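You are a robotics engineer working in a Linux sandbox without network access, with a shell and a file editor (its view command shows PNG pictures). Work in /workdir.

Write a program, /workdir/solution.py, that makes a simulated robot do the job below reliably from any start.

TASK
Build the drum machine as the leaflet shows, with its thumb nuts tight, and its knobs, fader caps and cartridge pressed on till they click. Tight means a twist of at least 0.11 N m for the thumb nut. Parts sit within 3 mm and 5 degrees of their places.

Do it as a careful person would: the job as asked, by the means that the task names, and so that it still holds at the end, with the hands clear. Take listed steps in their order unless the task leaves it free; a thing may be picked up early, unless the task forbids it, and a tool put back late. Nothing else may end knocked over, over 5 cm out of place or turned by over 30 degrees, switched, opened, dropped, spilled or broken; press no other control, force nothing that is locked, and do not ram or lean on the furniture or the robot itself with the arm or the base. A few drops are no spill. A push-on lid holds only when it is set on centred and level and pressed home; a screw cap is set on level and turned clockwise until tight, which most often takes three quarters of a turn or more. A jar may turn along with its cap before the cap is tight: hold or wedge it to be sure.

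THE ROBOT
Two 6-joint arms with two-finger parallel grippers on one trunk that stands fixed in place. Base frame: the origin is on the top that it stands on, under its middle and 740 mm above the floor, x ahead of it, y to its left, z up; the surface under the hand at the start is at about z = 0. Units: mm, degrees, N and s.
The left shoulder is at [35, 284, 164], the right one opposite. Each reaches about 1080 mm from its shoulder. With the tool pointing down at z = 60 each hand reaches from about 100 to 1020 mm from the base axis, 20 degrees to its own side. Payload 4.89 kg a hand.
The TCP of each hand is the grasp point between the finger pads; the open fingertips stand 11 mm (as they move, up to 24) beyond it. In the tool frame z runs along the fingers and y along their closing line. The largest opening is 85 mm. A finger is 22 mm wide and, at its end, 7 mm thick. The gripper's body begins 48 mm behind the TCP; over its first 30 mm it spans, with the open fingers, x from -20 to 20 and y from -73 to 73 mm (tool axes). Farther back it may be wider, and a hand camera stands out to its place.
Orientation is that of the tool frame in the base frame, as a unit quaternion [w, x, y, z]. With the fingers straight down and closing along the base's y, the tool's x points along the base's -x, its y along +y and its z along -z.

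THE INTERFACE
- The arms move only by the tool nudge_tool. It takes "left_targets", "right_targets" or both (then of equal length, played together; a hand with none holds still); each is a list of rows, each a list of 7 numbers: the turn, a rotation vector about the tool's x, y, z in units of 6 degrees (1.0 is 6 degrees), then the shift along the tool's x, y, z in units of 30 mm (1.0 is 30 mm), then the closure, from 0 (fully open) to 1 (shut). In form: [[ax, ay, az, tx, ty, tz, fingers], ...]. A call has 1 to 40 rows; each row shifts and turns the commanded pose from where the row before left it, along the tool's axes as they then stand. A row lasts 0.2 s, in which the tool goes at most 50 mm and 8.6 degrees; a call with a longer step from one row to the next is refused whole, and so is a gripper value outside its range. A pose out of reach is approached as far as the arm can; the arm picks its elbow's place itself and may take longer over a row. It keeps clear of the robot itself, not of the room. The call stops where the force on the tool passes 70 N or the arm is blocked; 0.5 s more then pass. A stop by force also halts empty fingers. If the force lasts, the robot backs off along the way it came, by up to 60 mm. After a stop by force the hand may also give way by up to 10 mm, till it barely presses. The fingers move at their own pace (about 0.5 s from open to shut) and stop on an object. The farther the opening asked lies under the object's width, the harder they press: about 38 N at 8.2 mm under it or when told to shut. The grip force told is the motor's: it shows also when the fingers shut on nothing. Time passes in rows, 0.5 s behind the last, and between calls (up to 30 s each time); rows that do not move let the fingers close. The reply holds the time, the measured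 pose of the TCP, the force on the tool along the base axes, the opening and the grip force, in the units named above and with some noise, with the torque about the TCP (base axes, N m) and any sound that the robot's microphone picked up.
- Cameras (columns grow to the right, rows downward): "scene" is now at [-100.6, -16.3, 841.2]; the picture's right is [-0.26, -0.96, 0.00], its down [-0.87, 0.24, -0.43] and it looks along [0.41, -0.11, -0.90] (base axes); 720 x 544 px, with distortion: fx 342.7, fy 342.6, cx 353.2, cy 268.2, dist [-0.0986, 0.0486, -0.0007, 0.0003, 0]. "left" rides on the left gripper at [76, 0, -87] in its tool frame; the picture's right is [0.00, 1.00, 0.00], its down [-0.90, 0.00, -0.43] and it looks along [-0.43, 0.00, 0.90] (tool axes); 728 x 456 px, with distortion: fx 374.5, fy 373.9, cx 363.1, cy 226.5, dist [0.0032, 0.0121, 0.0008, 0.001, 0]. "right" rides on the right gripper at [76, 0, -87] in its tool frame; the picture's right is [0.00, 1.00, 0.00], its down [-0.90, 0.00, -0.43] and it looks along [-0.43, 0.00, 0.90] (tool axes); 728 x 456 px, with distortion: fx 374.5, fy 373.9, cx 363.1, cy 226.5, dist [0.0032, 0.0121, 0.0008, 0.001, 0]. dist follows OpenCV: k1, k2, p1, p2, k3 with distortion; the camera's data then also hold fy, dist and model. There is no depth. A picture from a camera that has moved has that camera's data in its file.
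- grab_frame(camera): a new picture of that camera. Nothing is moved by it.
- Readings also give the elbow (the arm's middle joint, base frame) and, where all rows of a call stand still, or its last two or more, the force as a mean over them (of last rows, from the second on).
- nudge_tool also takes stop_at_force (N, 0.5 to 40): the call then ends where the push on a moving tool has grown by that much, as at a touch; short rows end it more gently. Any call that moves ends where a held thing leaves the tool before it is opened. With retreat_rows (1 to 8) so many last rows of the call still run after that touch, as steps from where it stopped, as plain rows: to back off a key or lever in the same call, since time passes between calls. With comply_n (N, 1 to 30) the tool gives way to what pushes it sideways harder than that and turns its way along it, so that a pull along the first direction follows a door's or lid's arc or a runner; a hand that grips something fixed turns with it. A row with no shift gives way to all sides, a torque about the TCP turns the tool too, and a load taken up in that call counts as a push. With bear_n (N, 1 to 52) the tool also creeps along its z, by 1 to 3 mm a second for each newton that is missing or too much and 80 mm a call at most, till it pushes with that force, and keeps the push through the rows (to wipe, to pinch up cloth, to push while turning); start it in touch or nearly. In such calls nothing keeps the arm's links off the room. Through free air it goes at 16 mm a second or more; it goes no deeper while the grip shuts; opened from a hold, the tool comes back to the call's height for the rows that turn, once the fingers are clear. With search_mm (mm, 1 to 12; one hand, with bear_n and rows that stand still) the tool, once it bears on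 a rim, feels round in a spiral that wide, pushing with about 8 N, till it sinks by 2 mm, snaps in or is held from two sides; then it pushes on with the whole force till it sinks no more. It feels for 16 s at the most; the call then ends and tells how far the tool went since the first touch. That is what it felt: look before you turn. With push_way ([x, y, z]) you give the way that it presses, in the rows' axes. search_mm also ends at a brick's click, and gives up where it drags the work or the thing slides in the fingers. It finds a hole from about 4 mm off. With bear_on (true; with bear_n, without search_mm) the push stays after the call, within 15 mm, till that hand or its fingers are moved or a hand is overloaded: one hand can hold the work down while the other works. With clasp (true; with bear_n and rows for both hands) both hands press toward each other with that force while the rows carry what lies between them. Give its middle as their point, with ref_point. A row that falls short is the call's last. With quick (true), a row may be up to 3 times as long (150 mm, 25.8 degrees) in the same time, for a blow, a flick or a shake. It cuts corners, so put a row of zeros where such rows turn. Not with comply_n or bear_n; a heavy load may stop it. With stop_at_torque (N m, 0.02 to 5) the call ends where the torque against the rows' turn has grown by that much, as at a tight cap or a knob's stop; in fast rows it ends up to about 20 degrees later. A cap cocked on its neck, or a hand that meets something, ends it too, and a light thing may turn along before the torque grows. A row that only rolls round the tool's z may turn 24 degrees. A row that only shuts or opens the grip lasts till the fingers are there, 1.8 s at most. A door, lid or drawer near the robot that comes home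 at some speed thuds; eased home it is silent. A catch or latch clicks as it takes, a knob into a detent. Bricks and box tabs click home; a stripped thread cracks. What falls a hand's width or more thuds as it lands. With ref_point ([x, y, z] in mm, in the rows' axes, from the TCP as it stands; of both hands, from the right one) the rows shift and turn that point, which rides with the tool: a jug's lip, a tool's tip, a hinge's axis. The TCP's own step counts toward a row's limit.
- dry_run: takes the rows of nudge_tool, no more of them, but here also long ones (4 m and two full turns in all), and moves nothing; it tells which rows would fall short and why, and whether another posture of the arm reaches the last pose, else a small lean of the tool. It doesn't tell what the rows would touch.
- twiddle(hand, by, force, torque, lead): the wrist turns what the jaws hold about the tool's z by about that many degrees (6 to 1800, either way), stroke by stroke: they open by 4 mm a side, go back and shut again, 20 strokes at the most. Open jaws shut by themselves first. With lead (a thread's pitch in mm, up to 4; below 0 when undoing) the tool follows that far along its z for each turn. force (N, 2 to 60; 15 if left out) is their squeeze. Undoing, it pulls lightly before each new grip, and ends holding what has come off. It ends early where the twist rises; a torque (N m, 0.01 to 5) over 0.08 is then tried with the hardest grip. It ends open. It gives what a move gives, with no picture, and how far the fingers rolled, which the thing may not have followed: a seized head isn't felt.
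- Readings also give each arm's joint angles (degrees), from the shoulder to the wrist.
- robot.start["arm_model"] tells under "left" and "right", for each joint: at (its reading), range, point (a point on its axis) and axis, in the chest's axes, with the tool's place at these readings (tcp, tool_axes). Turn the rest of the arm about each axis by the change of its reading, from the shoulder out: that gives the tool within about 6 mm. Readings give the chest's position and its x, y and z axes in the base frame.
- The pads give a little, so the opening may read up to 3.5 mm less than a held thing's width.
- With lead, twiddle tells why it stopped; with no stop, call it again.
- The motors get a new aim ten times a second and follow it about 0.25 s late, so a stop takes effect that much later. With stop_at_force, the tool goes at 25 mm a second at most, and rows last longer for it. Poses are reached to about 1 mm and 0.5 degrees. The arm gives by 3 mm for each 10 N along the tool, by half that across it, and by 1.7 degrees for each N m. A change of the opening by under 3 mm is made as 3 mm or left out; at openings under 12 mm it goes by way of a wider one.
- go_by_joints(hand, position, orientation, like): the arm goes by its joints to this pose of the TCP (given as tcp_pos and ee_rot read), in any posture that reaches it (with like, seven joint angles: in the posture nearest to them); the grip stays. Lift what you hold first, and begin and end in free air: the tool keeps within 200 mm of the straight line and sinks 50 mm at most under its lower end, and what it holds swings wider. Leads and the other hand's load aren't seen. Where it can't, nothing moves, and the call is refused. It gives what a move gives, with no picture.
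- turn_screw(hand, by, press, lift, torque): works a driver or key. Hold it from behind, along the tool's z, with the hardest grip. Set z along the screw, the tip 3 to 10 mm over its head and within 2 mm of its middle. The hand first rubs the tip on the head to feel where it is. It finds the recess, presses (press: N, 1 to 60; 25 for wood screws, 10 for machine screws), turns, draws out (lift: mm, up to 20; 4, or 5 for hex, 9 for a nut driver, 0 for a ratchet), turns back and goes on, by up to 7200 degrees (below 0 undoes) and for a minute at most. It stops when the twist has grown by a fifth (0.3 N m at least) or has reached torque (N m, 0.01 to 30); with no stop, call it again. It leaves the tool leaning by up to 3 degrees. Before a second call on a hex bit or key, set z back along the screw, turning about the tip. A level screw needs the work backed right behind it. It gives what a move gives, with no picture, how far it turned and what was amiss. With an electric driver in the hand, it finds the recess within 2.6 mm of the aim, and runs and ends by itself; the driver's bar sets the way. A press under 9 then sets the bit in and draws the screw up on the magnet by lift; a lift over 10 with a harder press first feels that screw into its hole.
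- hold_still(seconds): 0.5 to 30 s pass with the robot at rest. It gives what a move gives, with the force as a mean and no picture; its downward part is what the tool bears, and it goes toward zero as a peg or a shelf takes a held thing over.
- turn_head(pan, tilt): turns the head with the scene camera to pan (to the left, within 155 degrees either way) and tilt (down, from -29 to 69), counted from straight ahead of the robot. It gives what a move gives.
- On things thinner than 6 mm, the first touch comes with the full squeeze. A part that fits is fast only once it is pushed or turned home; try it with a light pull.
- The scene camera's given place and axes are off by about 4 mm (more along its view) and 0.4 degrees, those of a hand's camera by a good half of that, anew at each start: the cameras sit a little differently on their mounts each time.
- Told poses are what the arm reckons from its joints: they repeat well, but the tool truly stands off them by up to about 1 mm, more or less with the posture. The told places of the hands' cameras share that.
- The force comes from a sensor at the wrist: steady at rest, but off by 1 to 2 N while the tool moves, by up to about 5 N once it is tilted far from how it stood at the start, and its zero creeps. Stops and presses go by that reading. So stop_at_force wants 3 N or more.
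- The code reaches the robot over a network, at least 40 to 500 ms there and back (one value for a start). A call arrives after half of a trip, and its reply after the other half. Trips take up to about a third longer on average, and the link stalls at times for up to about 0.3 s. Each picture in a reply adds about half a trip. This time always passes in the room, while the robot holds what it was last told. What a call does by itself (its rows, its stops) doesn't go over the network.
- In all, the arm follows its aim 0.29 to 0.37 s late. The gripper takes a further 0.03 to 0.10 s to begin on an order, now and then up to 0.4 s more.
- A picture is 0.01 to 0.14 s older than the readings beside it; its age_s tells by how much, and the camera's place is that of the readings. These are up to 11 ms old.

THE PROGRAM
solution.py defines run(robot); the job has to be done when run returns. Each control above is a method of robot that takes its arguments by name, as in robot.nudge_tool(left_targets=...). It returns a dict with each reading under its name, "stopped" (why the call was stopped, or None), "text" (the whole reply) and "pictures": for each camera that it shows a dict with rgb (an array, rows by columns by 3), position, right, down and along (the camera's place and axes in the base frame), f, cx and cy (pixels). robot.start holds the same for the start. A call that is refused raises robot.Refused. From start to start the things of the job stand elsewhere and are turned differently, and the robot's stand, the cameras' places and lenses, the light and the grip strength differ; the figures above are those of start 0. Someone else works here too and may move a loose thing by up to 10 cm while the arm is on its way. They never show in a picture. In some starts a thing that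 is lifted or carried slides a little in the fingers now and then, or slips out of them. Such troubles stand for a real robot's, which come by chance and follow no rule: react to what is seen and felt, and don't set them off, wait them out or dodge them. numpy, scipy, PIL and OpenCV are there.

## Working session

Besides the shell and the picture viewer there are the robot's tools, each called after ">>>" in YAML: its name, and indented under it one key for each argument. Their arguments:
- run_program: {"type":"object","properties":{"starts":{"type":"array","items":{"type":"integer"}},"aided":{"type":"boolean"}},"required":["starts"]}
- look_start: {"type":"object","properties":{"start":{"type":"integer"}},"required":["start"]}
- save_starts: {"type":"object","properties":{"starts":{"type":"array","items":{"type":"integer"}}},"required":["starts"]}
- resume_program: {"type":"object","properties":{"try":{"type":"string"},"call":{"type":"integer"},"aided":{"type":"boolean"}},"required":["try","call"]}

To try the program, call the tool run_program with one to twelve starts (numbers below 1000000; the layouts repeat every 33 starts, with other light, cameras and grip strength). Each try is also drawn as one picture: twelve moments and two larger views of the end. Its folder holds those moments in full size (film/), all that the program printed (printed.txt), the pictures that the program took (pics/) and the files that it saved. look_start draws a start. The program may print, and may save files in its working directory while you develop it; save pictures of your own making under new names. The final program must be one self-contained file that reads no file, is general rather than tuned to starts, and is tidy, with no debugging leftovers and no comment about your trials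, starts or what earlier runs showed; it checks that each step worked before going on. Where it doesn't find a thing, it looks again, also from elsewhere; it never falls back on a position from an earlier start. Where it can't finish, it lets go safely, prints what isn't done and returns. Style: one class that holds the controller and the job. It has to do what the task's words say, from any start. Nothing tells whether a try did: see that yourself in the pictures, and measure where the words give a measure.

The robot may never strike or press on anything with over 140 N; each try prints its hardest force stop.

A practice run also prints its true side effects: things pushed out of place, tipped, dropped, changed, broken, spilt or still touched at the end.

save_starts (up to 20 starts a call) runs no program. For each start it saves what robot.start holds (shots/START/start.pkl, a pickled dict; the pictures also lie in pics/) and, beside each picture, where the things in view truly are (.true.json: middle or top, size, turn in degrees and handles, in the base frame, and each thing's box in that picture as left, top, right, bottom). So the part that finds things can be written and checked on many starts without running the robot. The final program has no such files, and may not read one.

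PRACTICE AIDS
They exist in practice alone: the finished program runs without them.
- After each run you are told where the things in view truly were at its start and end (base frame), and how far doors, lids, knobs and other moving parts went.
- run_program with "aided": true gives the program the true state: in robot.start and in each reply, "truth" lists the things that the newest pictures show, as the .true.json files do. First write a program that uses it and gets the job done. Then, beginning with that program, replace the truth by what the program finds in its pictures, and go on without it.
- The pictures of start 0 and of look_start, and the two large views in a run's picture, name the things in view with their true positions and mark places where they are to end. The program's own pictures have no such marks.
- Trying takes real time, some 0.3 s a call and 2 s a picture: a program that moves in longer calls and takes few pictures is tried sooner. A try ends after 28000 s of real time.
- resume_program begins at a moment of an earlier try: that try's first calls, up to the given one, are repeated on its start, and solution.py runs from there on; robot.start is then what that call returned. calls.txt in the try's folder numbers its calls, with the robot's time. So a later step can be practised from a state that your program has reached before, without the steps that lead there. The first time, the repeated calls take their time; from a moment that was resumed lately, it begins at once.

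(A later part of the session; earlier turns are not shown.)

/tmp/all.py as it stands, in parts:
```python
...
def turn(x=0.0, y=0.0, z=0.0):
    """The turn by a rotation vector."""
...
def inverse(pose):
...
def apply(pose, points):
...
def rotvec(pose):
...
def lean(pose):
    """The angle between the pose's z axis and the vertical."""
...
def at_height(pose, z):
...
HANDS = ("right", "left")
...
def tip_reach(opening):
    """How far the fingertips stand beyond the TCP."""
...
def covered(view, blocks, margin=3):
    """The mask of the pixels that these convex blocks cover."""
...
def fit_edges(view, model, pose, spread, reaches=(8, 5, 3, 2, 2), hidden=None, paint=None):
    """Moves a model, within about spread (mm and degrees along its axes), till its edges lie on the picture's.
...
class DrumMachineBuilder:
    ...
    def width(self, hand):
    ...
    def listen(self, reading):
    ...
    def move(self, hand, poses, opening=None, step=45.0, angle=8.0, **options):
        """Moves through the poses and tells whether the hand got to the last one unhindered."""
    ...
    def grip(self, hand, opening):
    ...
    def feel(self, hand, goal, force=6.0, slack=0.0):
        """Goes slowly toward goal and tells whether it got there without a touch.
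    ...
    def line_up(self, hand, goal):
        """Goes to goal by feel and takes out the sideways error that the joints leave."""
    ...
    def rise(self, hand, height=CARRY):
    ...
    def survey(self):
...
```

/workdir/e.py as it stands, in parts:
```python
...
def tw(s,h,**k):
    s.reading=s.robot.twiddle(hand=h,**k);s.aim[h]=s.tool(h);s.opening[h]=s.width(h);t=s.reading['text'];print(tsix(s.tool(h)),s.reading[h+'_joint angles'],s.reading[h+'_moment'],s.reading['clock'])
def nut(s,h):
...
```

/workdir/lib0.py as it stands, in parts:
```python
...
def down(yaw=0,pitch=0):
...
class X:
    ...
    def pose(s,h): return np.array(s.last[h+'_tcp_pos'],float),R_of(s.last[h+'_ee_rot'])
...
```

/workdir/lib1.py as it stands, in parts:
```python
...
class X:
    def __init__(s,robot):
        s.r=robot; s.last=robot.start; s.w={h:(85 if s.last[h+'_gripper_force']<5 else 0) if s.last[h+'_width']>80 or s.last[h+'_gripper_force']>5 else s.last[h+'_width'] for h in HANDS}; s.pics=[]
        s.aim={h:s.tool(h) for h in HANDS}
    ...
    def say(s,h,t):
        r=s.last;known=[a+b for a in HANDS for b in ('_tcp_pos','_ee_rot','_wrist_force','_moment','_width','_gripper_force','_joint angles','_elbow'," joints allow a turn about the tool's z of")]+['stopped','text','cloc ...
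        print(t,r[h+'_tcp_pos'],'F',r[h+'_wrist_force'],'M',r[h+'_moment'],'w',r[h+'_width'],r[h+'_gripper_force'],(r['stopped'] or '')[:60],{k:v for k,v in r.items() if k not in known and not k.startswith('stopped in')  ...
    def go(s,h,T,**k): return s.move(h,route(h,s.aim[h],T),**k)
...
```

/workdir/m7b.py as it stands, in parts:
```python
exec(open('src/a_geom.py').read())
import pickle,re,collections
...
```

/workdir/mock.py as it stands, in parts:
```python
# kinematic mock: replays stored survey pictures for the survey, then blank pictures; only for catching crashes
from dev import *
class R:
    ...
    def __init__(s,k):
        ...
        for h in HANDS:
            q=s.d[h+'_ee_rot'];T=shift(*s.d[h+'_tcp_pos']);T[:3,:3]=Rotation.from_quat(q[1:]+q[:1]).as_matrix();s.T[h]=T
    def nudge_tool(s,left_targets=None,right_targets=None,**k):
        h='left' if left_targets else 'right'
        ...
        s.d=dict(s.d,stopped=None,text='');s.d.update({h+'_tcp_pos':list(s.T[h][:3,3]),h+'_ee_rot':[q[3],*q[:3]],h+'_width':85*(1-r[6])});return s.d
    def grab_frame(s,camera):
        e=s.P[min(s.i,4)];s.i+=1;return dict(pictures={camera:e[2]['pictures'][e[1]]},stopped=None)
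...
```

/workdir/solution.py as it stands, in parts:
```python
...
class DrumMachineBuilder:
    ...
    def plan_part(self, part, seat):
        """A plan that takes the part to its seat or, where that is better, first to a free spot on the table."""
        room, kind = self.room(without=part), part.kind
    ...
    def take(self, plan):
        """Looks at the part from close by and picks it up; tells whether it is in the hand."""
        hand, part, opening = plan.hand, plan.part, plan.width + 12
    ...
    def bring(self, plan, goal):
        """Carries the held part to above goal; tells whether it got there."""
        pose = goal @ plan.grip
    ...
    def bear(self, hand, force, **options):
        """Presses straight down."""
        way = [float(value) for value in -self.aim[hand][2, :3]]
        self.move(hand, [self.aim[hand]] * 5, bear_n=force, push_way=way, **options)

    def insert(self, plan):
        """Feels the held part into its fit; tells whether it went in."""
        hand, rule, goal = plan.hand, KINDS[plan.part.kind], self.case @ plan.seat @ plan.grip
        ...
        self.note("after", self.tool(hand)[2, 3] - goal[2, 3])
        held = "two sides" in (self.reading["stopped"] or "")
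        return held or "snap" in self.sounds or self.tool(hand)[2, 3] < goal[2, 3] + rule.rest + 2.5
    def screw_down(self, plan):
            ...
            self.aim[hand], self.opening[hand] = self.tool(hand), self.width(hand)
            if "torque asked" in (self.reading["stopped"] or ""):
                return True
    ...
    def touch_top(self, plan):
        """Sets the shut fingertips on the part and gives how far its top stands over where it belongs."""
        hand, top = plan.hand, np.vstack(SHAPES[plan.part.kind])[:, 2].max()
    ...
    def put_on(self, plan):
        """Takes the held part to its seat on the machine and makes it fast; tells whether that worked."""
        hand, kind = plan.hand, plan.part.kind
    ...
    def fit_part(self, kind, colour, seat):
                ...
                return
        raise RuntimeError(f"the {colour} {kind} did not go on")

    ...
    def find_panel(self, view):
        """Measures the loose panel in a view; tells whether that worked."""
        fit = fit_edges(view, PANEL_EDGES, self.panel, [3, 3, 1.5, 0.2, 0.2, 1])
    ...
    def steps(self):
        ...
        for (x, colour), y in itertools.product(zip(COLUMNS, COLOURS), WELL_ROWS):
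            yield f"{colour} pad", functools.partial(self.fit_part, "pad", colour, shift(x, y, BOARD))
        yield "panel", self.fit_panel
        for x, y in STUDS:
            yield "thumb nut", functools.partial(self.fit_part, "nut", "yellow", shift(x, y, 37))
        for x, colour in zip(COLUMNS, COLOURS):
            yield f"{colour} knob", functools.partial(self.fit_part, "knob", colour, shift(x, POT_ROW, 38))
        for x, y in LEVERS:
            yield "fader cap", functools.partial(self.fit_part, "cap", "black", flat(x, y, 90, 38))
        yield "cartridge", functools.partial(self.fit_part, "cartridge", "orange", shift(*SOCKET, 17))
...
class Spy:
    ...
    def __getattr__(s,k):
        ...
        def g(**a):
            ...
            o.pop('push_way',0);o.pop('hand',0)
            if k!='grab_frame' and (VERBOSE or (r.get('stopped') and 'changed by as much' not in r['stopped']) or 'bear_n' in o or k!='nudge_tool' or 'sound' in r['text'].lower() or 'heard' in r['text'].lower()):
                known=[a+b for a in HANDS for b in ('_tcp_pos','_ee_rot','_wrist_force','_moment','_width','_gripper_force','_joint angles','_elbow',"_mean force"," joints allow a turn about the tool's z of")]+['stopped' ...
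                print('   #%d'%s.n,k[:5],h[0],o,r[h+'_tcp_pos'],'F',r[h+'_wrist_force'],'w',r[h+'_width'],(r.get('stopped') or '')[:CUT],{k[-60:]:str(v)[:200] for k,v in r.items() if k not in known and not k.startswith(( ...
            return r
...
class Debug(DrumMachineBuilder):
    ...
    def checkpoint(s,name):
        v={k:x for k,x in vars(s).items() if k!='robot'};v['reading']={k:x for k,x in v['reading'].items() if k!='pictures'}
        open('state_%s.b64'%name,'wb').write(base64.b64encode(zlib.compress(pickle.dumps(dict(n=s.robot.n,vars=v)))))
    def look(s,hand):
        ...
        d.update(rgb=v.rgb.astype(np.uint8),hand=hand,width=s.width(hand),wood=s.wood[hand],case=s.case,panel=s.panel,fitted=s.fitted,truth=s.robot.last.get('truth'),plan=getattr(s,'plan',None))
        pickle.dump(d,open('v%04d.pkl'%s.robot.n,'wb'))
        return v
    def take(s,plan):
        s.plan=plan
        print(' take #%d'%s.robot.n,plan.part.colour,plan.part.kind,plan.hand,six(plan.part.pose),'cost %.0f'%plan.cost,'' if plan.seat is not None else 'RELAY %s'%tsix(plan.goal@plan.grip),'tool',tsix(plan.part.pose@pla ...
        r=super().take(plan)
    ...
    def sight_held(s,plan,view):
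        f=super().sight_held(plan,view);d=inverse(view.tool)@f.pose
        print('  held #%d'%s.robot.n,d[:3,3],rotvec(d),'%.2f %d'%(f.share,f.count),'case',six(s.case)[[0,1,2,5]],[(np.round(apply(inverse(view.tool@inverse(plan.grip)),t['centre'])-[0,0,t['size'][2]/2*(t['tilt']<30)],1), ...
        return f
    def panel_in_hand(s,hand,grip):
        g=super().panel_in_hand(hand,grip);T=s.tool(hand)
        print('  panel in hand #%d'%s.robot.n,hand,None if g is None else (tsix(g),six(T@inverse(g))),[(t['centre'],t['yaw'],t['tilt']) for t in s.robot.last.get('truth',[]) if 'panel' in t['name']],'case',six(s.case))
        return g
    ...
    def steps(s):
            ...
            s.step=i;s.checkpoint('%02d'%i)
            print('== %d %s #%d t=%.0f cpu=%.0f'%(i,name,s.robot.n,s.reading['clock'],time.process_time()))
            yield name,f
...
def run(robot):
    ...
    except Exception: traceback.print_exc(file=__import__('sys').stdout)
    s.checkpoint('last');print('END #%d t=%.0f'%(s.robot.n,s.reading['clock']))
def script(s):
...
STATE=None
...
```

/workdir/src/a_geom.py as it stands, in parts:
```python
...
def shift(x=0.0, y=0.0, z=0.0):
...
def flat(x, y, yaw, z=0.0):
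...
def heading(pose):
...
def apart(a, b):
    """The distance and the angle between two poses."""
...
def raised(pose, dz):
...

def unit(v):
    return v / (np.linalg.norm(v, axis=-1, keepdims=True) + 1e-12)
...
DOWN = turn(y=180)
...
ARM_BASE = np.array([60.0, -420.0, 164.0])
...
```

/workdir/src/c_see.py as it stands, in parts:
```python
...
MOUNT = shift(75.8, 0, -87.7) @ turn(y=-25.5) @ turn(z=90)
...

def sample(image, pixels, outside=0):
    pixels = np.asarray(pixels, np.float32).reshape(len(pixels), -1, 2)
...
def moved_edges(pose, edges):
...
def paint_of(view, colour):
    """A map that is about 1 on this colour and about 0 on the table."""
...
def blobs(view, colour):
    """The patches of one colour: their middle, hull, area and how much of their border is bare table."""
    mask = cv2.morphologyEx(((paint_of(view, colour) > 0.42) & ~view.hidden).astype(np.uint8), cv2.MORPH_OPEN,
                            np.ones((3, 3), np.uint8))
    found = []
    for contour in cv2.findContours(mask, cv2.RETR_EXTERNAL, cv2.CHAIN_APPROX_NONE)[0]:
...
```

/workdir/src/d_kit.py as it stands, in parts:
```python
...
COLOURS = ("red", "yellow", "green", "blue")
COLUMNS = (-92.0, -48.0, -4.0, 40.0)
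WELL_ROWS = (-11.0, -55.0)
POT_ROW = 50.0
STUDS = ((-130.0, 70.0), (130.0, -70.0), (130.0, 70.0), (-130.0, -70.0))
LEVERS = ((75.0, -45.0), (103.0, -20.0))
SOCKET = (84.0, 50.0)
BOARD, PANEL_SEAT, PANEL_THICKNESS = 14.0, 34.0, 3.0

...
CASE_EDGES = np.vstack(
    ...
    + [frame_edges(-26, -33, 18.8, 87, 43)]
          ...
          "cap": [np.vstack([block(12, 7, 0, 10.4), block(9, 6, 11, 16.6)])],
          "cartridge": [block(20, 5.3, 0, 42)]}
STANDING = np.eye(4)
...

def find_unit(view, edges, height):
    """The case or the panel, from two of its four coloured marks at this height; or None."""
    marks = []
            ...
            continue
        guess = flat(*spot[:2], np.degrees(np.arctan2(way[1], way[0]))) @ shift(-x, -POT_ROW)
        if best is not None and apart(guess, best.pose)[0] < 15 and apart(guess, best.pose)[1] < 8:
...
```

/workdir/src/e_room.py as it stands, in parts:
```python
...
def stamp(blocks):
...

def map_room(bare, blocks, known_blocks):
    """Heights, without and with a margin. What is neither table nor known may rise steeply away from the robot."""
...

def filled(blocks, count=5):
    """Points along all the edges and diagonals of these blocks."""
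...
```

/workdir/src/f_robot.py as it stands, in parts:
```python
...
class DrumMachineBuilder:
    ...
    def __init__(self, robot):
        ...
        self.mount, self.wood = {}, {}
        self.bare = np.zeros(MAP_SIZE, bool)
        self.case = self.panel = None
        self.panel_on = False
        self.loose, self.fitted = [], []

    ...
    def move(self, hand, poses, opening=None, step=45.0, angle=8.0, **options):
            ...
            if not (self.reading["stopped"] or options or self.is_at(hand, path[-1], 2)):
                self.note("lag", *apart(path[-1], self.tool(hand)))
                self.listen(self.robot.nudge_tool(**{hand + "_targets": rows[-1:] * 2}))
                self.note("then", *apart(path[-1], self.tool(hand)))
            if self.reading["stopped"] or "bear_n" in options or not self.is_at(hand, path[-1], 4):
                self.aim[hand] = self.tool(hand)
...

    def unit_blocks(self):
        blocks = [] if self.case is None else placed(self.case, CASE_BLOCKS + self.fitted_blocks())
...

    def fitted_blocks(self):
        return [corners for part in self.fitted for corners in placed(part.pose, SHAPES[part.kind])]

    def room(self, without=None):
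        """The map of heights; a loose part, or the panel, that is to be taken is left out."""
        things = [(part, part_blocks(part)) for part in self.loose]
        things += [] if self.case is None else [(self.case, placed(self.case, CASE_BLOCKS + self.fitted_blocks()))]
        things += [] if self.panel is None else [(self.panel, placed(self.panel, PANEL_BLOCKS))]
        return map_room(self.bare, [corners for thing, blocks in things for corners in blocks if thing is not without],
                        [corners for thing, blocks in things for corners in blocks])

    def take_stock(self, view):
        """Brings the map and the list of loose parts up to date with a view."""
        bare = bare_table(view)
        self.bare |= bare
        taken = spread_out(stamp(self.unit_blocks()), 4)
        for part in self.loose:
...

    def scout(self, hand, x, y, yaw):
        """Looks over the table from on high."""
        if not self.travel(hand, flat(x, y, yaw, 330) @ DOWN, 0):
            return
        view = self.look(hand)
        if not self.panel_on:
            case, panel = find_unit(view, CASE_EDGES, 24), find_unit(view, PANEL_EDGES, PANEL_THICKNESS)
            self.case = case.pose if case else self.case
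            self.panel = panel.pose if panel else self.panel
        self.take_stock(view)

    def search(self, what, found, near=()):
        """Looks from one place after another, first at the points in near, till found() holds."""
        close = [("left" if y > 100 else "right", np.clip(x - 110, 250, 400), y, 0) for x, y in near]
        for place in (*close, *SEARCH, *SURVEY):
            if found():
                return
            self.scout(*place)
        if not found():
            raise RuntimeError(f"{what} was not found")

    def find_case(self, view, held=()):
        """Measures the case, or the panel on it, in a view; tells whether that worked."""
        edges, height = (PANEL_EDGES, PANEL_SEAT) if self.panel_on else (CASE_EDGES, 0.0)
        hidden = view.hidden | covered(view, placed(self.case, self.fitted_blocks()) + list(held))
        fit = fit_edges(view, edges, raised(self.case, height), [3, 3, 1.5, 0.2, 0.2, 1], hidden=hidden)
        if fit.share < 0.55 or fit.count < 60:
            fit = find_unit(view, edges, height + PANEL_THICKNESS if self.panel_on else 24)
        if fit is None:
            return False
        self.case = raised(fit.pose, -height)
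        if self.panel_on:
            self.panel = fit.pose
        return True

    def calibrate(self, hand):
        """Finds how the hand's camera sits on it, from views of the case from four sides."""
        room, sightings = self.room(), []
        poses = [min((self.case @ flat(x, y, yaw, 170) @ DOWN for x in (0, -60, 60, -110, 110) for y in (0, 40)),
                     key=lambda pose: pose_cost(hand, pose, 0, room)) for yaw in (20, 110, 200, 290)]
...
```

```bash
cd /workdir && cp -r src src_v1 && python3 - <<'E'
import re
def sub(f,a,b,n=1):
    s=open(f).read();assert s.count(a)>=1,(f,a);open(f,'w').write(s.replace(a,b) if n==0 else s.replace(a,b,n))
f='src/e_room.py'
s=open(f).read()
i=s.index('def map_room');j=s.index('def filled')
s=s[:i]+'''def unexplained(bare, known_blocks):
    """The cells before the robot that are neither bare table nor under a known thing."""
    x, y = MAP_POINTS[..., 0], MAP_POINTS[..., 1]
    by_robot = (x < 130) | (np.hypot(x - ARM_BASE[0], np.abs(y) + ARM_BASE[1]) < 130)
    return (~bare & ~by_robot & (spread_out(stamp(known_blocks), 10) == 0)).astype(np.uint8)


def other_work(bare, known_blocks):
    """The cells taken by the other kit on the left: its rack is of the table's wood, and shows as close-set specks."""
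    x, y = MAP_POINTS[..., 0], MAP_POINTS[..., 1]
    specks = unexplained(bare, known_blocks) * ((230 < x) & (x < 490) & (y > 100))
    for step, size in ((cv2.MORPH_OPEN, 3), (cv2.MORPH_CLOSE, 27), (cv2.MORPH_OPEN, 25)):
        specks = cv2.morphologyEx(specks, step, np.ones((size, size), np.uint8))
    return np.maximum.accumulate(specks, axis=0) > 0


def map_room(bare, clutter, blocks, known_blocks):
    """Heights, without and with a margin. What is neither table nor known may rise steeply away from the robot."""
    x = MAP_POINTS[..., 0]
    unknown = cv2.morphologyEx(unexplained(bare, known_blocks), cv2.MORPH_OPEN, np.ones((19, 19), np.uint8)) > 0
    run = x - np.maximum.accumulate(np.where(unknown, -1e3, x), axis=1)
    heights = np.max([stamp(blocks), unknown * np.minimum(10 + 1.7 * run, 280), 115 * clutter], 0).astype(np.float32)
    return SimpleNamespace(tight=heights, wide=spread_out(heights, 6))


'''+s[j:]
open(f,'w').write(s)
f='src/f_robot.py'
sub(f,'''        self.bare = np.zeros(MAP_SIZE, bool)
        self.case = self.panel = None
        self.panel_on = False
''','''        self.bare, self.clutter = np.zeros(MAP_SIZE, bool), np.zeros(MAP_SIZE, bool)
        self.case = self.panel = self.held = None
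        self.case_seen = self.panel_on = False
''')
sub(f,'''                self.note("lag", *apart(path[-1], self.tool(hand)))
''','')
sub(f,'''                self.note("then", *apart(path[-1], self.tool(hand)))
''','')
s=open(f).read()
i=s.index('    def unit_blocks');j=s.index('    def take_stock')
s=s[:i]+'''    def fitted_blocks(self):
        return [corners for part in self.fitted for corners in placed(part.pose, SHAPES[part.kind])]

    def blocks(self, without=None, parts=True):
        """The known things as blocks, but for the one that is to be taken."""
        things = [(part, part_blocks(part)) for part in self.loose if parts]
        things += [] if self.case is None else [(self.case, placed(self.case, CASE_BLOCKS + self.fitted_blocks()))]
        things += [] if self.panel is None else [(self.panel, placed(self.panel, PANEL_BLOCKS))]
        return [corners for thing, blocks in things for corners in blocks if thing is not without]

    def room(self, without=None):
        return map_room(self.bare, self.clutter, self.blocks(without), self.blocks())

'''+s[j:]
s=s.replace("taken = spread_out(stamp(self.unit_blocks()), 4)","taken = spread_out(stamp(self.blocks(parts=False)), 4) + self.clutter")
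i=s.index('    def scout');j=s.index('    def calibrate')
s=s[:i]+'''    def scout(self, hand, x, y, yaw):
        """Looks over the table from on high."""
        if not self.travel(hand, flat(x, y, yaw, 330) @ DOWN, 0):
            return
        view = self.look(hand)
        if not self.case_seen:
            self.find_case(view)
        if not self.panel_on:
            panel = find_unit(view, PANEL_EDGES, PANEL_THICKNESS)
            self.panel = panel.pose if panel else self.panel
        self.take_stock(view)

    def search(self, what, find, near=()):
        """Looks from one place after another, first at the points in near, till find() gives something."""
        close = [("left" if y > 100 else "right", np.clip(x - 110, 250, 400), y, 0) for x, y in near]
        for place in (*close, *SEARCH, *SURVEY, None):
            found = find()
            if found:
                return found
            if place is not None:
                self.scout(*place)
        raise RuntimeError(f"{what} was not found")

    def find_case(self, view, held=()):
        """Measures the case, or the panel on it, in a view; tells whether that worked."""
        edges, height = (PANEL_EDGES, PANEL_SEAT) if self.panel_on else (CASE_EDGES, 0.0)
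        fit = None
        if self.case is not None:
            hidden = view.hidden | covered(view, placed(self.case, self.fitted_blocks()) + list(held))
            fit = fit_edges(view, edges, raised(levelled(self.case), height), [3, 3, 1.5, 0.2, 0.2, 1], hidden=hidden)
        if fit is None or fit.share < 0.55 or fit.count < 60:
            fit = find_unit(view, edges, height + PANEL_THICKNESS if self.panel_on else 24, height)
        self.case_seen = fit is not None
        if self.case_seen:
            self.case = raised(fit.pose, -height)
            self.panel = fit.pose if self.panel_on else self.panel
        return self.case_seen

'''+s[j:]
open(f,'w').write(s)
sub('src/a_geom.py','''def unit(v):''','''def levelled(pose):
    """The nearest pose that stands upright on the table."""
    return flat(*pose[:2, 3], heading(pose))


def unit(v):''')
sub('src/d_kit.py','''def find_unit(view, edges, height):
    """The case or the panel, from two of its four coloured marks at this height; or None."""''','''def find_unit(view, edges, height, floor=0.0):
    """The case or the panel that rests at floor, from two of its four coloured marks at this height; or None."""''')
sub('src/d_kit.py',"np.degrees(np.arctan2(way[1], way[0]))) @ shift(-x, -POT_ROW)","np.degrees(np.arctan2(way[1], way[0])), floor) @ shift(-x, -POT_ROW)")
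E
cat > t22.py <<'E'
from mock import *
ims=[]
for k in (0,12,5,10,19,24,27,31):
    b=DrumMachineBuilder(R(k));b.survey();b.clutter=other_work(b.bare,b.blocks());r=b.room()
    im=cv2.applyColorMap(np.clip(np.sqrt(r.tight/280)*255,0,255).astype(np.uint8),cv2.COLORMAP_JET);im[b.bare&(r.tight==0)]=(200,200,200);im[b.clutter&~b.bare]=(0,0,0)
    ims.append(np.rot90(im[480:,100:440],1)[:,::-1].copy())
cv2.imwrite('view/a.png',cv2.resize(np.vstack([np.hstack(ims[i:i+4]) for i in (0,4)]),None,fx=.8,fy=.8,interpolation=cv2.INTER_AREA))
E
python3 t22.py
```

```text
(no output)
```

View /workdir/view/a.png

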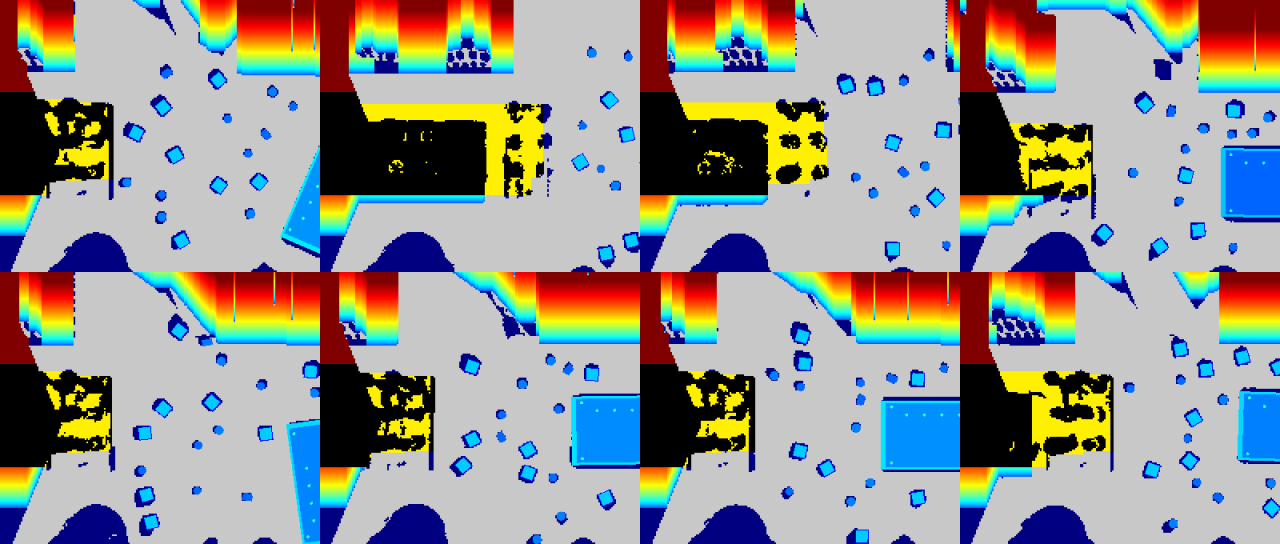

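```bash
cd /workdir && python3 - <<'E'
def sub(f,a,b):
    s=open(f).read();assert s.count(a)>=1,(f,a);open(f,'w').write(s.replace(a,b,1))
sub('src/e_room.py','''    for step, size in ((cv2.MORPH_OPEN, 3), (cv2.MORPH_CLOSE, 27), (cv2.MORPH_OPEN, 25)):
        specks = cv2.morphologyEx(specks, step, np.ones((size, size), np.uint8))
    return np.maximum.accumulate(specks, axis=0) > 0
''','''    joined = cv2.morphologyEx(large_patches(specks, 3), cv2.MORPH_CLOSE, np.ones((27, 27), np.uint8))
    return np.maximum.accumulate(joined & spread_out(large_patches(joined, 25), 16), axis=0) > 0
''')
sub('src/e_room.py','''cv2.morphologyEx(unexplained(bare, known_blocks), cv2.MORPH_OPEN, np.ones((19, 19), np.uint8)) > 0''','''large_patches(unexplained(bare, known_blocks), 19) > 0''')
sub('src/c_see.py','''    mask = cv2.morphologyEx(((paint_of(view, colour) > 0.42) & ~view.hidden).astype(np.uint8), cv2.MORPH_OPEN,
                            np.ones((3, 3), np.uint8))
''','''    mask = large_patches((paint_of(view, colour) > 0.42) & ~view.hidden, 3)
''')
sub('src/c_see.py','''def sample(''','''def large_patches(mask, size):
    return cv2.morphologyEx(mask.astype(np.uint8), cv2.MORPH_OPEN, np.ones((size, size), np.uint8))


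def sample(''')
E
cat > src/g_job.py <<'E'

    # ------------------------------------------------------------ carrying a part

    def plan_part(self, part, seat):
        """A plan that takes the part to its seat or, where that is better, first to a free spot on the table."""
        room, kind = self.room(without=part), part.kind
        idle = [hand for hand in HANDS if self.aim[hand][2, 3] > 500]
        goals = [(goal, 0) for goal in (alike(kind, self.case @ seat) if kind != "cartridge" else [self.case @ seat])]

        def direct(part):
            if kind == "nut":
                return (plan_carry(part, upright_grips(kind, [0]), goals, room, idle, (0, 40, 80, 120, 160))
                        or plan_carry(part, upright_grips(kind, [0]), goals, room, idle, (0, 40)))
            return plan_carry(part, upright_grips(kind), goals, room, idle)

        if lean(part.pose) > 30:
            return plan_standing_up(part, room, idle)
        plan = direct(part)
        if plan is not None:
            plan.seat = inverse(self.case) @ plan.goal
        if plan is None or plan.cost > 20:
            relay = plan_carry(part, upright_grips(kind), set_down_poses(kind, free_spots(room)), room, idle)
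            onward = relay and direct(SimpleNamespace(pose=relay.goal))
            if onward:
                relay.cost += onward.cost + 15
                return cheapest([plan, relay])
        return plan

    def take(self, plan):
        """Looks at the part from close by and picks it up; tells whether it is in the hand."""
        hand, part, opening = plan.hand, plan.part, plan.width + 12
        if hand not in self.mount:
            self.calibrate(hand)
        before = part.pose
        if not self.travel(hand, at_height(before @ plan.grip, CARRY), opening, [before @ plan.grip]):
            return False
        self.take_stock(self.look(hand))
        if not part.seen:
            self.forget(part)
            return False
        pick, (distance, angle) = part.pose @ plan.grip, apart(before, part.pose)
        if distance > 8 or angle > 15 or pose_cost(hand, pick, opening, self.room(part)) > plan.pick_cost + 15:
            return False
        self.move(hand, [at_height(pick, CARRY - 25)])
        if self.line_up(hand, pick) and self.grasp(plan, part.pose):
            self.forget(part)
        self.rise(hand)
        return self.held is not None

    def forget(self, part):
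        self.loose = [other for other in self.loose if other is not part]

    def grasp(self, plan, pose):
        """Shuts the fingers on the thing at this pose; opens them again if it is not between them."""
        opening = self.opening[plan.hand]
        plan.grip = inverse(pose) @ self.tool(plan.hand)
        plan.grip[:3, 3] -= plan.grip[:3, 1] * (plan.grip[:3, 1] @ plan.grip[:3, 3])
        self.grip(plan.hand, 0)
        self.held = plan
        if not self.holds(plan):
            self.grip(plan.hand, opening)
        return self.held is not None

    def holds(self, plan):
        if not -4 < self.width(plan.hand) - plan.width < 2:
            self.held = None
        return self.held is not None

    def let_go(self, plan):
        self.grip(plan.hand, plan.width + 6)
        self.held = None

    def bring(self, plan, goal):
        """Carries the held part to above goal; tells whether it got there."""
        pose = goal @ plan.grip
        arrived = self.holds(plan) and self.travel(plan.hand, at_height(pose, CARRY), then=[pose])
        return self.holds(plan) and arrived

    def set_down(self, plan, goal=None):
        """Sets the held part on the table: at goal or, if there is none or something is in the way, where it can."""
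        hand, part = plan.hand, plan.part
        for _ in range(4):
            if goal is None:
                room = self.room()
                goal = min((pose for pose, _ in set_down_poses(part.kind, free_spots(room), (0, 90))),
                           key=lambda pose: pose_cost(hand, pose @ plan.grip, plan.width + 6, room))
            pose = goal @ plan.grip
            if self.bring(plan, goal) and self.move(hand, [raised(pose, 65)]):
                self.feel(hand, raised(pose, -1), slack=4)
            if not self.holds(plan):
                break
            if self.tool(hand)[2, 3] < pose[2, 3] + 9:
                self.let_go(plan)
                part.pose, part.scale = goal if lean(goal) > 45 else levelled(goal), 0.0
                self.loose.append(part)
                break
            self.rise(hand)
            self.clutter |= stamp(placed(goal, SHAPES[part.kind])) > 0
            goal = None
        else:
            raise RuntimeError(f"the {part.colour} {part.kind} could not be set down")
        self.rise(hand)

    # ------------------------------------------------------------ fitting a part

    def hover(self, plan):
        """Brings the held part over its seat and measures the case from there; tells whether that worked."""
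        hand = plan.hand
        for _ in range(3):
            before = self.case
            if not self.bring(plan, before @ plan.seat):
                break
            held = placed(self.tool(hand) @ inverse(plan.grip), SHAPES[plan.part.kind])
            if self.find_case(self.look(hand), held) and max(apart(before, self.case)) < 6:
                return True
            if not self.case_seen:
                self.rise(hand, 300)
                self.find_case(self.look(hand))
            if not self.case_seen or pose_cost(hand, self.case @ plan.seat @ plan.grip, plan.width + 6, self.room()) > 150:
                break
        return False

    def bear(self, hand, force, **options):
        """Presses straight down."""
        way = [float(value) for value in -self.aim[hand][2, :3]]
        self.move(hand, [self.aim[hand]] * 5, bear_n=force, push_way=way, **options)

    def insert(self, plan):
        """Feels the held part into its fit; tells whether it went in."""
        hand, rule, goal = plan.hand, KINDS[plan.part.kind], self.case @ plan.seat @ plan.grip

        def is_down():
            return self.tool(hand)[2, 3] < goal[2, 3] + rule.rest + 2.5

        self.sounds = ""
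        self.move(hand, [at_height(goal, CARRY - 20)])
        if not self.line_up(hand, raised(goal, rule.rim + 12)):
            return False
        self.feel(hand, raised(self.aim[hand], -rule.rim - 15), 5, slack=rule.rest + 6)
        if not self.holds(plan) or (is_down() and not rule.snaps):
            return self.holds(plan)
        self.bear(hand, 25 if rule.snaps else 8, search_mm=3)
        return is_down() or "snap" in self.sounds or "two sides" in (self.reading["stopped"] or "")

    def twiddle(self, hand, turns, **options):
        """Turns a nut clockwise, or back; tells whether the twist rose to the torque."""
        self.listen(self.robot.twiddle(hand=hand, by=360 * turns, lead=float(np.copysign(PITCH, turns)), **options))
        self.aim[hand], self.opening[hand] = self.tool(hand), self.width(hand)
        return "torque asked" in (self.reading["stopped"] or "")

    def screw_down(self, plan):
        """Turns the nut on its stud till it is tight; where the fingers slip, a lower twist that is enough will do."""
        hand = plan.hand
        self.line_up(hand, at_height(self.tool(hand), (self.case @ plan.seat @ plan.grip)[2, 3] + KINDS["nut"].rest))
        return any(self.twiddle(hand, turns, torque=torque) for turns, torque in ((5, 0.2), (2, 0.2), (1, 0.16), (1, 0.14)))

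    def touch_top(self, plan):
        """Sets the shut fingertips on the part and gives how far its top stands over where it belongs."""
        hand, top = plan.hand, np.vstack(SHAPES[plan.part.kind])[:, 2].max()
        pose = self.aim[hand].copy()
        pose[:3, 3] = apply(self.case @ plan.seat, [0, 0, top]) - tip_reach(0) * pose[:3, 2]
        pose = raised(pose, 11 * np.sin(np.radians(lean(pose))))
        self.move(hand, [at_height(self.aim[hand], pose[2, 3] + 22), raised(pose, 20)], step=15.0)
        self.grip(hand, 0)
        self.feel(hand, raised(pose, -6), 4, slack=8)
        return self.tool(hand)[2, 3] - pose[2, 3]

    def make_fast(self, plan):
        """Lets go of the part and screws or presses it home; gives whether it is home, and how high it stands."""
        kind = plan.part.kind
        self.let_go(plan)
        tight = kind != "nut" or self.screw_down(plan)
        self.let_go(plan)
        excess = self.touch_top(plan)
        if KINDS[kind].snaps and -3 < excess < 9 and (excess > 1 or "snap" not in self.sounds):
            self.bear(plan.hand, 32)
            excess = self.touch_top(plan)
        return tight and -3 < excess < 2, excess

    def take_off(self, plan, excess):
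        """Takes a part that is not home off its fit again; tells whether it is in the hand."""
        hand, pose = plan.hand, raised(self.case @ plan.seat, max(excess, 0))
        self.move(hand, [raised(self.aim[hand], 10)])
        self.travel(hand, at_height(pose @ plan.grip, CARRY), plan.width + 10)
        if self.line_up(hand, pose @ plan.grip) and self.grasp(plan, pose) and plan.part.kind == "nut":
            self.twiddle(hand, -8, force=25)
            self.grip(hand, 0)
        self.move(hand, [raised(self.aim[hand], 25)], step=5.0)
        return self.holds(plan)

    def put_on(self, plan):
        """Takes the held part to its seat on the machine and makes it fast; tells whether that worked."""
        for _ in range(3):
            if not self.hover(plan):
                break
            if self.insert(plan):
                home, excess = self.make_fast(plan)
                if home:
                    self.rise(plan.hand)
                    self.fitted.append(SimpleNamespace(kind=plan.part.kind, colour=plan.part.colour, pose=plan.seat))
                    return True
                self.take_off(plan, excess)
            self.rise(plan.hand)
        if self.holds(plan):
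            self.set_down(plan)
        return False

    def fit_part(self, kind, colour, seat):
        def known():
            return [part for part in self.loose if (part.kind, part.colour) == (kind, colour)]

        def best_plan():
            ready = [part for part in known() if part.oriented]
            return (cheapest(self.plan_part(part, seat) for part in ready if lean(part.pose) < 30)
                    or cheapest(self.plan_part(part, seat) for part in ready if lean(part.pose) >= 30))

        last = []
        for _ in range(12):
            self.search("the case", lambda: self.case_seen)
            plan = self.search(f"a {colour} {kind} that a hand can carry", best_plan,
                               [part.pose[:2, 3] for part in known()] + last)
            if self.take(plan):
                if plan.seat is None:
                    self.set_down(plan, plan.goal)
                elif self.put_on(plan):
                    return
            last = [self.aim[plan.hand][:2, 3]]
        raise RuntimeError(f"the {colour} {kind} did not go on")

    # ------------------------------------------------------------ the panel

    def find_panel(self, view):
        """Measures the loose panel in a view; tells whether that worked."""
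        tipping = 0.2 if self.panel[2, 3] < 10 else 2.0
        fit = fit_edges(view, PANEL_EDGES, self.panel, [3, 3, 1.5, tipping, tipping, 1])
        if fit.share < 0.6 or fit.count < 60:
            fit = find_unit(view, PANEL_EDGES, PANEL_THICKNESS)
        self.panel = fit.pose if fit else None
        return fit is not None

    def panel_in_hand(self, plan):
        """Measures how the held panel hangs in the hand; gives its pose, or None."""
        view = self.look(plan.hand)
        fit = fit_edges(view, moved_edges(inverse(plan.grip), PANEL_EDGES), view.tool, [3, 1, 3, 2, 2, 1],
                        (12, 8, 5, 3, 2, 2))
        if not self.holds(plan) or fit.share < 0.55 or fit.count < 60:
            return None
        plan.grip = plan.grip @ inverse(fit.pose) @ view.tool
        return view.tool @ inverse(plan.grip)

    def take_panel(self, plan):
        """Measures the case, then the panel, and lifts the panel; tells whether it hangs well in the hand."""
        hand, case, panel = plan.hand, self.case, self.panel
        if hand not in self.mount:
            self.calibrate(hand)
        if panel[2, 3] < 10 and not (self.travel(hand, at_height(case @ plan.grip, CARRY), 30)
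                                     and self.find_case(self.look(hand)) and max(apart(case, self.case)) < 8):
            return False
        if not (self.travel(hand, at_height(panel @ plan.grip, CARRY), 30, [pose @ plan.grip for pose in plan.way])
                and self.find_panel(self.look(hand)) and max(apart(panel, self.panel)) < 8):
            return False
        plan.start = levelled(self.panel) if panel[2, 3] < 10 else self.panel
        self.move(hand, [at_height(plan.start @ plan.grip, CARRY - 15)])
        if self.line_up(hand, plan.start @ plan.grip):
            self.grip(hand, 0)
            self.held = plan
        if self.holds(plan):
            self.move(hand, [at_height(self.aim[hand], PANEL_CARRY + plan.grip[2, 3])], step=10.0)
            pose = self.panel_in_hand(plan)
            if pose is not None and lean(pose) < 6:
                return True
        self.put_panel_back(plan)
        return False

    def put_panel_back(self, plan):
        """Lowers the panel, if it is held, to where it was taken from, and lifts the hand off it."""
        if self.holds(plan):
            self.feel(plan.hand, raised(plan.start @ plan.grip, -1), slack=4)
        self.grip(plan.hand, 30)
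        self.held = None
        self.rise(plan.hand)

    def lay_panel(self, plan):
        """Carries the panel to the case and lowers it over the pads and shafts; tells whether it lies home."""
        hand, seat = plan.hand, at_height(levelled(self.case), self.case[2, 3] + PANEL_SEAT)
        way = [*plan.way[:-1], at_height(seat, PANEL_CARRY)]
        arrived = self.move(hand, [pose @ plan.grip for pose in way], step=25.0, angle=5.0)
        for x, y, yaw in ((0, 0, 0), (0, 0, 0), (0, 1, 0), (0, -1, 0), (1, 0, 0), (-1, 0, 0), (0, 0, 0.4), (0, 0, -0.4)):
            if not arrived or self.panel_in_hand(plan) is None:
                break
            self.line_up(hand, seat @ flat(x, y, yaw, 21) @ plan.grip)
            self.feel(hand, raised(self.aim[hand], -25), slack=7)
            pose = self.panel_in_hand(plan)
            if pose is not None and np.abs(apply(inverse(seat) @ pose, PANEL_BLOCKS[0][:4])[:, 2]).max() < 5:
                self.grip(hand, 18)
                self.held, self.panel = None, pose
                self.rise(hand)
                self.panel_on = self.find_panel(self.look(hand)) and max(apart(seat, self.panel)) < 3
                return self.panel_on
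            self.move(hand, [at_height(self.aim[hand], PANEL_CARRY + plan.grip[2, 3])], step=8.0)
        if self.holds(plan):
            nearest = np.argmin([sum(apart(pose @ plan.grip, self.aim[hand])) for pose in way])
            self.move(hand, [pose @ plan.grip for pose in way[nearest::-1]], step=25.0, angle=5.0)
        else:
            self.panel = None
        self.put_panel_back(plan)
        return False

    def fit_panel(self):
        def best_plan():
            if self.panel is None:
                return None
            return plan_panel(self.panel, raised(self.case, PANEL_SEAT), self.room(without=self.panel))

        for _ in range(6):
            self.search("the case", lambda: self.case_seen)
            plan = self.search("the panel, where a hand can carry it,", best_plan)
            if self.take_panel(plan) and self.lay_panel(plan):
                return
        raise RuntimeError("the panel did not go on")

    # ------------------------------------------------------------ the job

    def survey(self):
        for hand in HANDS:
            back = self.aim[hand].copy()
            back[0, 3], back[2, 3] = min(back[0, 3], 420), 380
            self.move(hand, [back], 0)
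        for place in SURVEY:
            self.scout(*place)
        self.search("the case", lambda: self.case_seen)
        self.clutter = other_work(self.bare, self.blocks())

    def steps(self):
        yield "survey", self.survey
        for (x, colour), y in itertools.product(zip(COLUMNS, COLOURS), WELL_ROWS):
            yield f"{colour} pad", functools.partial(self.fit_part, "pad", colour, shift(x, y, BOARD))
        yield "panel", self.fit_panel
        for x, y in STUDS:
            yield "thumb nut", functools.partial(self.fit_part, "nut", "yellow", shift(x, y, 37))
        for x, colour in zip(COLUMNS, COLOURS):
            yield f"{colour} knob", functools.partial(self.fit_part, "knob", colour, shift(x, POT_ROW, 38))
        for x, y in LEVERS:
            yield "fader cap", functools.partial(self.fit_part, "cap", "black", flat(x, y, 90, 38))
        yield "cartridge", functools.partial(self.fit_part, "cartridge", "orange", shift(*SOCKET, 17))

    def clear_away(self):
        """Lowers what is still held till it rests, lets go of it and lifts both hands clear."""
        if self.held is not None:
            self.feel(self.held.hand, at_height(self.aim[self.held.hand], 0))
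            self.let_go(self.held)
        for hand in HANDS:
            self.rise(hand, 260)

    def build(self):
        steps = list(self.steps())
        try:
            while steps:
                steps[0][1]()
                del steps[0]
        except (RuntimeError, self.robot.Refused) as trouble:
            print(f"Stopped: {trouble}. Not done: {', '.join(name for name, _ in steps)}.")
        else:
            print("The drum machine is built.")
        self.clear_away()


def run(robot):
    DrumMachineBuilder(robot).build()
E
python3 - <<'E'
def sub(f,a,b):
    s=open(f).read();assert s.count(a)>=1,(f,a);open(f,'w').write(s.replace(a,b,1))
sub('/workdir/src/d_kit.py','BOARD, PANEL_SEAT, PANEL_THICKNESS = 14.0, 34.0, 3.0','BOARD, PANEL_SEAT, PANEL_THICKNESS, PITCH = 14.0, 34.0, 3.0, 0.8')
E
cat > src/x_debug.py <<'E'


import pickle, zlib, base64, time, traceback, sys
np.set_printoptions(suppress=True, precision=1, linewidth=200)
LOG=open('log.txt','w')
def log(*a): print(*[round(float(x),1) if isinstance(x,float) else x for x in a],file=LOG,flush=True)
def six(T): return np.r_[T[:3,3],rotvec(turn(z=-heading(T))@T)[:2],heading(T)]
def tsix(T): return six(T@DOWN)
class Spy:
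    def __init__(s,r,n): s.r=r; s.n=n; s.start=r.start; s.Refused=r.Refused; s.last={}
    def __getattr__(s,k):
        f=getattr(s.r,k)
        def g(**a):
            s.n+=1; r=f(**a); s.last=r
            o={k:(round(float(v),2) if isinstance(v,float) else v) for k,v in a.items() if not k.endswith('targets')}
            h='left' if 'left_targets' in a or a.get('hand')=='left' else 'right'
            o.pop('push_way',0);o.pop('hand',0)
            if k!='grab_frame':
                st=r.get('stopped') or ''
                odd=(st and 'changed by as much' not in st and 'two sides' not in st and 'torque asked' not in st) or r.get('heard','snap')!='snap'
                known=[a+b for a in HANDS for b in ('_tcp_pos','_ee_rot','_wrist_force','_moment','_width','_gripper_force','_joint angles','_elbow',"_mean force"," joints allow a turn about the tool's z of")]+['stopped','text','clock','chest position','chest axes','head pan, tilt','truth','pictures']
                log('  !#%d'%s.n if odd else '   .%d'%s.n,k[:5],h[0],o or '',r[h+'_tcp_pos'],'F',r[h+'_wrist_force'],'w',r[h+'_width'],st[:130] if odd else st[-0:60].replace('the force on the tool','')[:45],{k[-40:]:str(v)[:120] for k,v in r.items() if k not in known and not k.startswith(('stopped in','stops so','hardest'))} or '')
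            return r
        return g
class Debug(DrumMachineBuilder):
    def __init__(s,robot):
        st=pickle.loads(zlib.decompress(base64.b64decode(STATE))) if STATE else None
        super().__init__(Spy(robot,st['n'] if st else 0))
        s.step=0
        if st: vars(s).update(st['vars']); s.sounds=''
    def checkpoint(s,name):
        v={k:x for k,x in vars(s).items() if k!='robot'};v['reading']={k:x for k,x in v['reading'].items() if k!='pictures'}
        open('state_%s.b64'%name,'wb').write(base64.b64encode(zlib.compress(pickle.dumps(dict(n=s.robot.n,vars=v)))))
    def look(s,hand):
        v=super().look(hand);s.view=None
        d={k:x for k,x in vars(v).items() if k in('pose','lens','dist','tool')}
        d.update(rgb=v.rgb.astype(np.uint8),hand=hand,width=s.width(hand),wood=s.wood[hand],case=s.case,panel=s.panel,fitted=s.fitted,truth=s.robot.last.get('truth'),plan=getattr(s,'plan',None),held=s.held is not None,loose=s.loose)
        pickle.dump(d,open('v%04d.pkl'%s.robot.n,'wb'));log('   .%d look'%s.robot.n,hand[0])
        p=s.held
        if p is not None and hasattr(p,'part'):
            f=fit_edges(v,placed(inverse(p.grip),SHAPES[p.part.kind]),v.tool,[1.5,0.3,3.0,0.2,1.5,0.2],(14,8,5,3,2,2),paint=paint_of(v,p.part.colour));d=inverse(v.tool)@f.pose
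            log('  held #%d'%s.robot.n,p.part.kind,d[:3,3],rotvec(d),'%.2f %d'%(f.share,f.count),[(np.round(apply(inverse(v.tool@inverse(p.grip)),t['centre'])-[0,0,t['size'][2]/2*(t['tilt']<30)],1),t['tilt']) for t in s.robot.last.get('truth',[]) if p.part.kind in t['name'] and t['centre'][2]>75])
        return v
    def take(s,plan):
        s.plan=plan
        log(' take #%d'%s.robot.n,plan.part.colour,plan.part.kind,plan.hand,six(plan.part.pose),'cost %.0f'%plan.cost,'' if plan.seat is not None else 'RELAY %s'%tsix(plan.goal@plan.grip),'tool',tsix(plan.part.pose@plan.grip)[3:])
        r=super().take(plan)
        if not r: log('  !take FAILED #%d'%s.robot.n,s.width(plan.hand),'seen',plan.part.seen,six(plan.part.pose))
        return r
    def holds(s,plan):
        was=s.held;r=super().holds(plan)
        if was is not None and not r: log('  !LOST #%d'%s.robot.n,s.width(plan.hand),tsix(s.tool(plan.hand)))
        return r
    def insert(s,plan):
        n=s.robot.n;r=super().insert(plan);d=s.tool(plan.hand)-s.case@plan.seat@plan.grip
        log('  %sinsert #%d'%('' if r else '!',s.robot.n),plan.part.kind,r,d[:3,3],s.sounds,'case',six(s.case)[[0,1,2,5]]);return r
    def make_fast(s,plan):
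        r=super().make_fast(plan);log('  %sfast #%d'%('' if r[0] else '!',s.robot.n),plan.part.kind,r[0],r[1],s.sounds);return r
    def scout(s,*a):
        super().scout(*a)
        if s.step: log('  !scout #%d'%s.robot.n,a[0],np.array(a[1:]))
    def find_case(s,*a):
        b=s.case;r=super().find_case(*a)
        if s.step and (not r or max(apart(b,s.case))>4): log('  !case #%d'%s.robot.n,r,six(b),six(s.case))
        return r
    def take_panel(s,plan):
        s.plan=None;log(' panel #%d'%s.robot.n,plan.hand,six(s.panel),'cost %.0f'%plan.cost,tsix(plan.grip));r=super().take_panel(plan)
        if not r: log('  !take_panel FAILED #%d'%s.robot.n)
        return r
    def lay_panel(s,plan):
        r=super().lay_panel(plan);log('  %slay_panel #%d'%('' if r else '!',s.robot.n),r,s.panel is not None and six(inverse(s.case)@s.panel));return r
    def panel_in_hand(s,plan):
        g=super().panel_in_hand(plan)
        log('  panel in hand #%d'%s.robot.n,None if g is None else (tsix(plan.grip),six(inverse(s.case)@g)),[(t['centre'],t['yaw'],t['tilt']) for t in s.robot.last.get('truth',[]) if 'panel' in t['name']])
        return g
    def calibrate(s,hand):
        super().calibrate(hand);d=inverse(MOUNT)@s.mount[hand];log(' mount',hand,d[:3,3],rotvec(d)*10)
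    def fly(s,hand,goal,**k):
        r=super().fly(hand,goal,**k)
        if not r: log('  !fly FAILED #%d'%s.robot.n,hand,tsix(goal),tsix(s.tool(hand)))
        return r
    def survey(s):
        super().survey();log(' survey',six(s.case),s.panel is not None and six(s.panel),{k:sum(p.kind==k for p in s.loose) for k in KINDS})
    def steps(s):
        def wrap(i,name,f):
            def g():
                s.step=i;s.checkpoint('%02d'%i)
                log('== %d %s #%d t=%.0f cpu=%.0f'%(i,name,s.robot.n,s.reading['clock'],time.process_time()));f()
            return g
        return [(name,wrap(i,name,f)) for i,(name,f) in enumerate(super().steps()) if s.step<=i<UNTIL]
def run(robot):
    s=Debug(robot)
    try: script(s)
    except Exception: log('  !CRASH',traceback.format_exc());print('CRASH')
    s.step+=1;s.checkpoint('last');log('END #%d t=%.0f'%(s.robot.n,s.reading['clock']))
def script(s): s.build()
E
./build.sh dev - && for k in 0 10; do python3 mock.py $k; done
```

```text
1.797044277191162 [ 236.97 -181.99    1.69   -0.01    0.    -23.33] [ 349.99 -507.23   -0.61   -0.04   -0.08  124.29] 18
yellow nut [451.99 -74.34  -0.32] 0.95 ('left', 0, 0, 0, False) 0.2s
yellow nut [421.41  89.03   0.01] 0.94 ('left', 0, 0, 0, False) 0.2s
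yellow nut [334.4   37.88  -0.5 ] 0.67 ('left', 0, 0, 0, False) 0.2s
blue pad [518.89 113.41  41.89] 0.93 ('left', 0, 0, 0, False) 0.1s
blue knob [489.13 -22.73  -0.16] 0.97 ('left', 0, 0, 0, False) 0.2s
black cap [ 387.35  -12.05 -138.17] 0.96 ('left', 5, 0, 65, array([ 346.,  116.,    0.,    0.,    0., -150.])) 0.3s
red pad [254.67 111.62  53.14] 0.91 ('left', 1, 0, 0, False) 0.1s
yellow knob [183.73  31.93  -0.43] 0.94 ('left', 0, 0, 0, False) 0.2s
green pad [263.92  10.86  49.86] 0.92 ('left', 1, 0, 0, False) 0.1s
blue pad [117.1  204.67  30.36] 0.91 ('left', 11, 0, 12, False) 0.1s
red pad [450.6  251.27  39.68] 0.94 ('left', 0, 0, 0, False) 0.1s
yellow pad [330.28 220.25  30.62] 0.87 ('left', 0, 0, 0, False) 0.1s
green pad [385.85 318.45  62.65] 0.92 ('left', 4, 2, 0, False) 0.1s
black cap [528.6  237.48 123.38] 0.94 ('left', 7, 0, 65, array([404., 166.,   0.,   0.,   0., 120.])) 0.4s
orange cartridge [ 467.34 -204.08 -100.78] 0.74 ('left', 2, 0, 0, False) 0.0s
red knob [262.51 341.69   0.01] 0.71 ('right', 12, 0, 12, False) 0.2s
yellow nut [231.9  254.08  -0.18] 0.56 ('right', 4, 0, 0, False) 0.2s
green knob [176.17 254.03  -0.11] 0.86 ('right', 4, 0, 0, False) 0.2s
2.033870220184326 [ 261.53 -148.48   -4.95    0.02   -0.05  -90.25] [ 274.04 -512.52   -3.34   -0.04   -0.11   76.52] 18
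red knob [384.84 -70.81  -0.05] 0.97 ('left', 0, 0, 0, False) 0.2s
yellow knob [ 423.99 -110.11    0.09] 0.89 ('left', 0, 0, 0, False) 0.2s
yellow nut [381.4  -18.37   0.1 ] 0.88 ('left', 0, 0, 0, False) 0.2s
blue pad [441.54 -25.79  -2.16] 0.92 ('left', 0, 0, 0, False) 0.1s
blue knob [395.82  50.72  -0.28] 0.96 ('left', 0, 0, 0, False) 0.2s
black cap [ 403.29 -164.46  -34.23] 0.96 ('left', 7, 0, 65, array([278., 164.,   0.,   0.,   0., -90.])) 0.4s
orange cartridge [ 429.94 -266.22  115.56] 0.68 ('left', 3, 0, 0, False) 0.0s
red pad [103.1  158.98  35.4 ] 0.81 ('right', 4, 0, 0, False) 0.1s
yellow nut [100.55 -24.3    0.09] 0.95 ('left', 2, 0, 0, False) 0.1s
yellow pad [143.48  63.02   5.69] 0.87 ('left', 0, 0, 0, False) 0.1s
yellow nut [215.94 110.06   0.49] 0.73 ('left', 0, 0, 0, False) 0.2s
yellow nut [344.4   93.6   -0.45] 0.89 ('left', 0, 0, 0, False) 0.2s
green pad [279.11  93.57  75.91] 0.91 ('left', 1, 0, 0, False) 0.1s
red pad [457.73 195.75  41.43] 0.90 ('left', 0, 0, 0, False) 0.1s
black cap [441.32 138.03 -13.72] 0.73 ('left', 7, 0, 65, array([278., 164.,   0.,   0.,   0., -90.])) 0.4s
yellow pad [  69.54 -202.25   25.93] 0.87 ('left', 1, 0, 0, False) 0.0s
green pad [135.88 297.55  46.8 ] 0.89 ('right', 14, 0, 12, False) 0.1s
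green knob [287.6  224.37  -0.19] 0.76 ('left', 0, 0, 0, False) 0.2s
```

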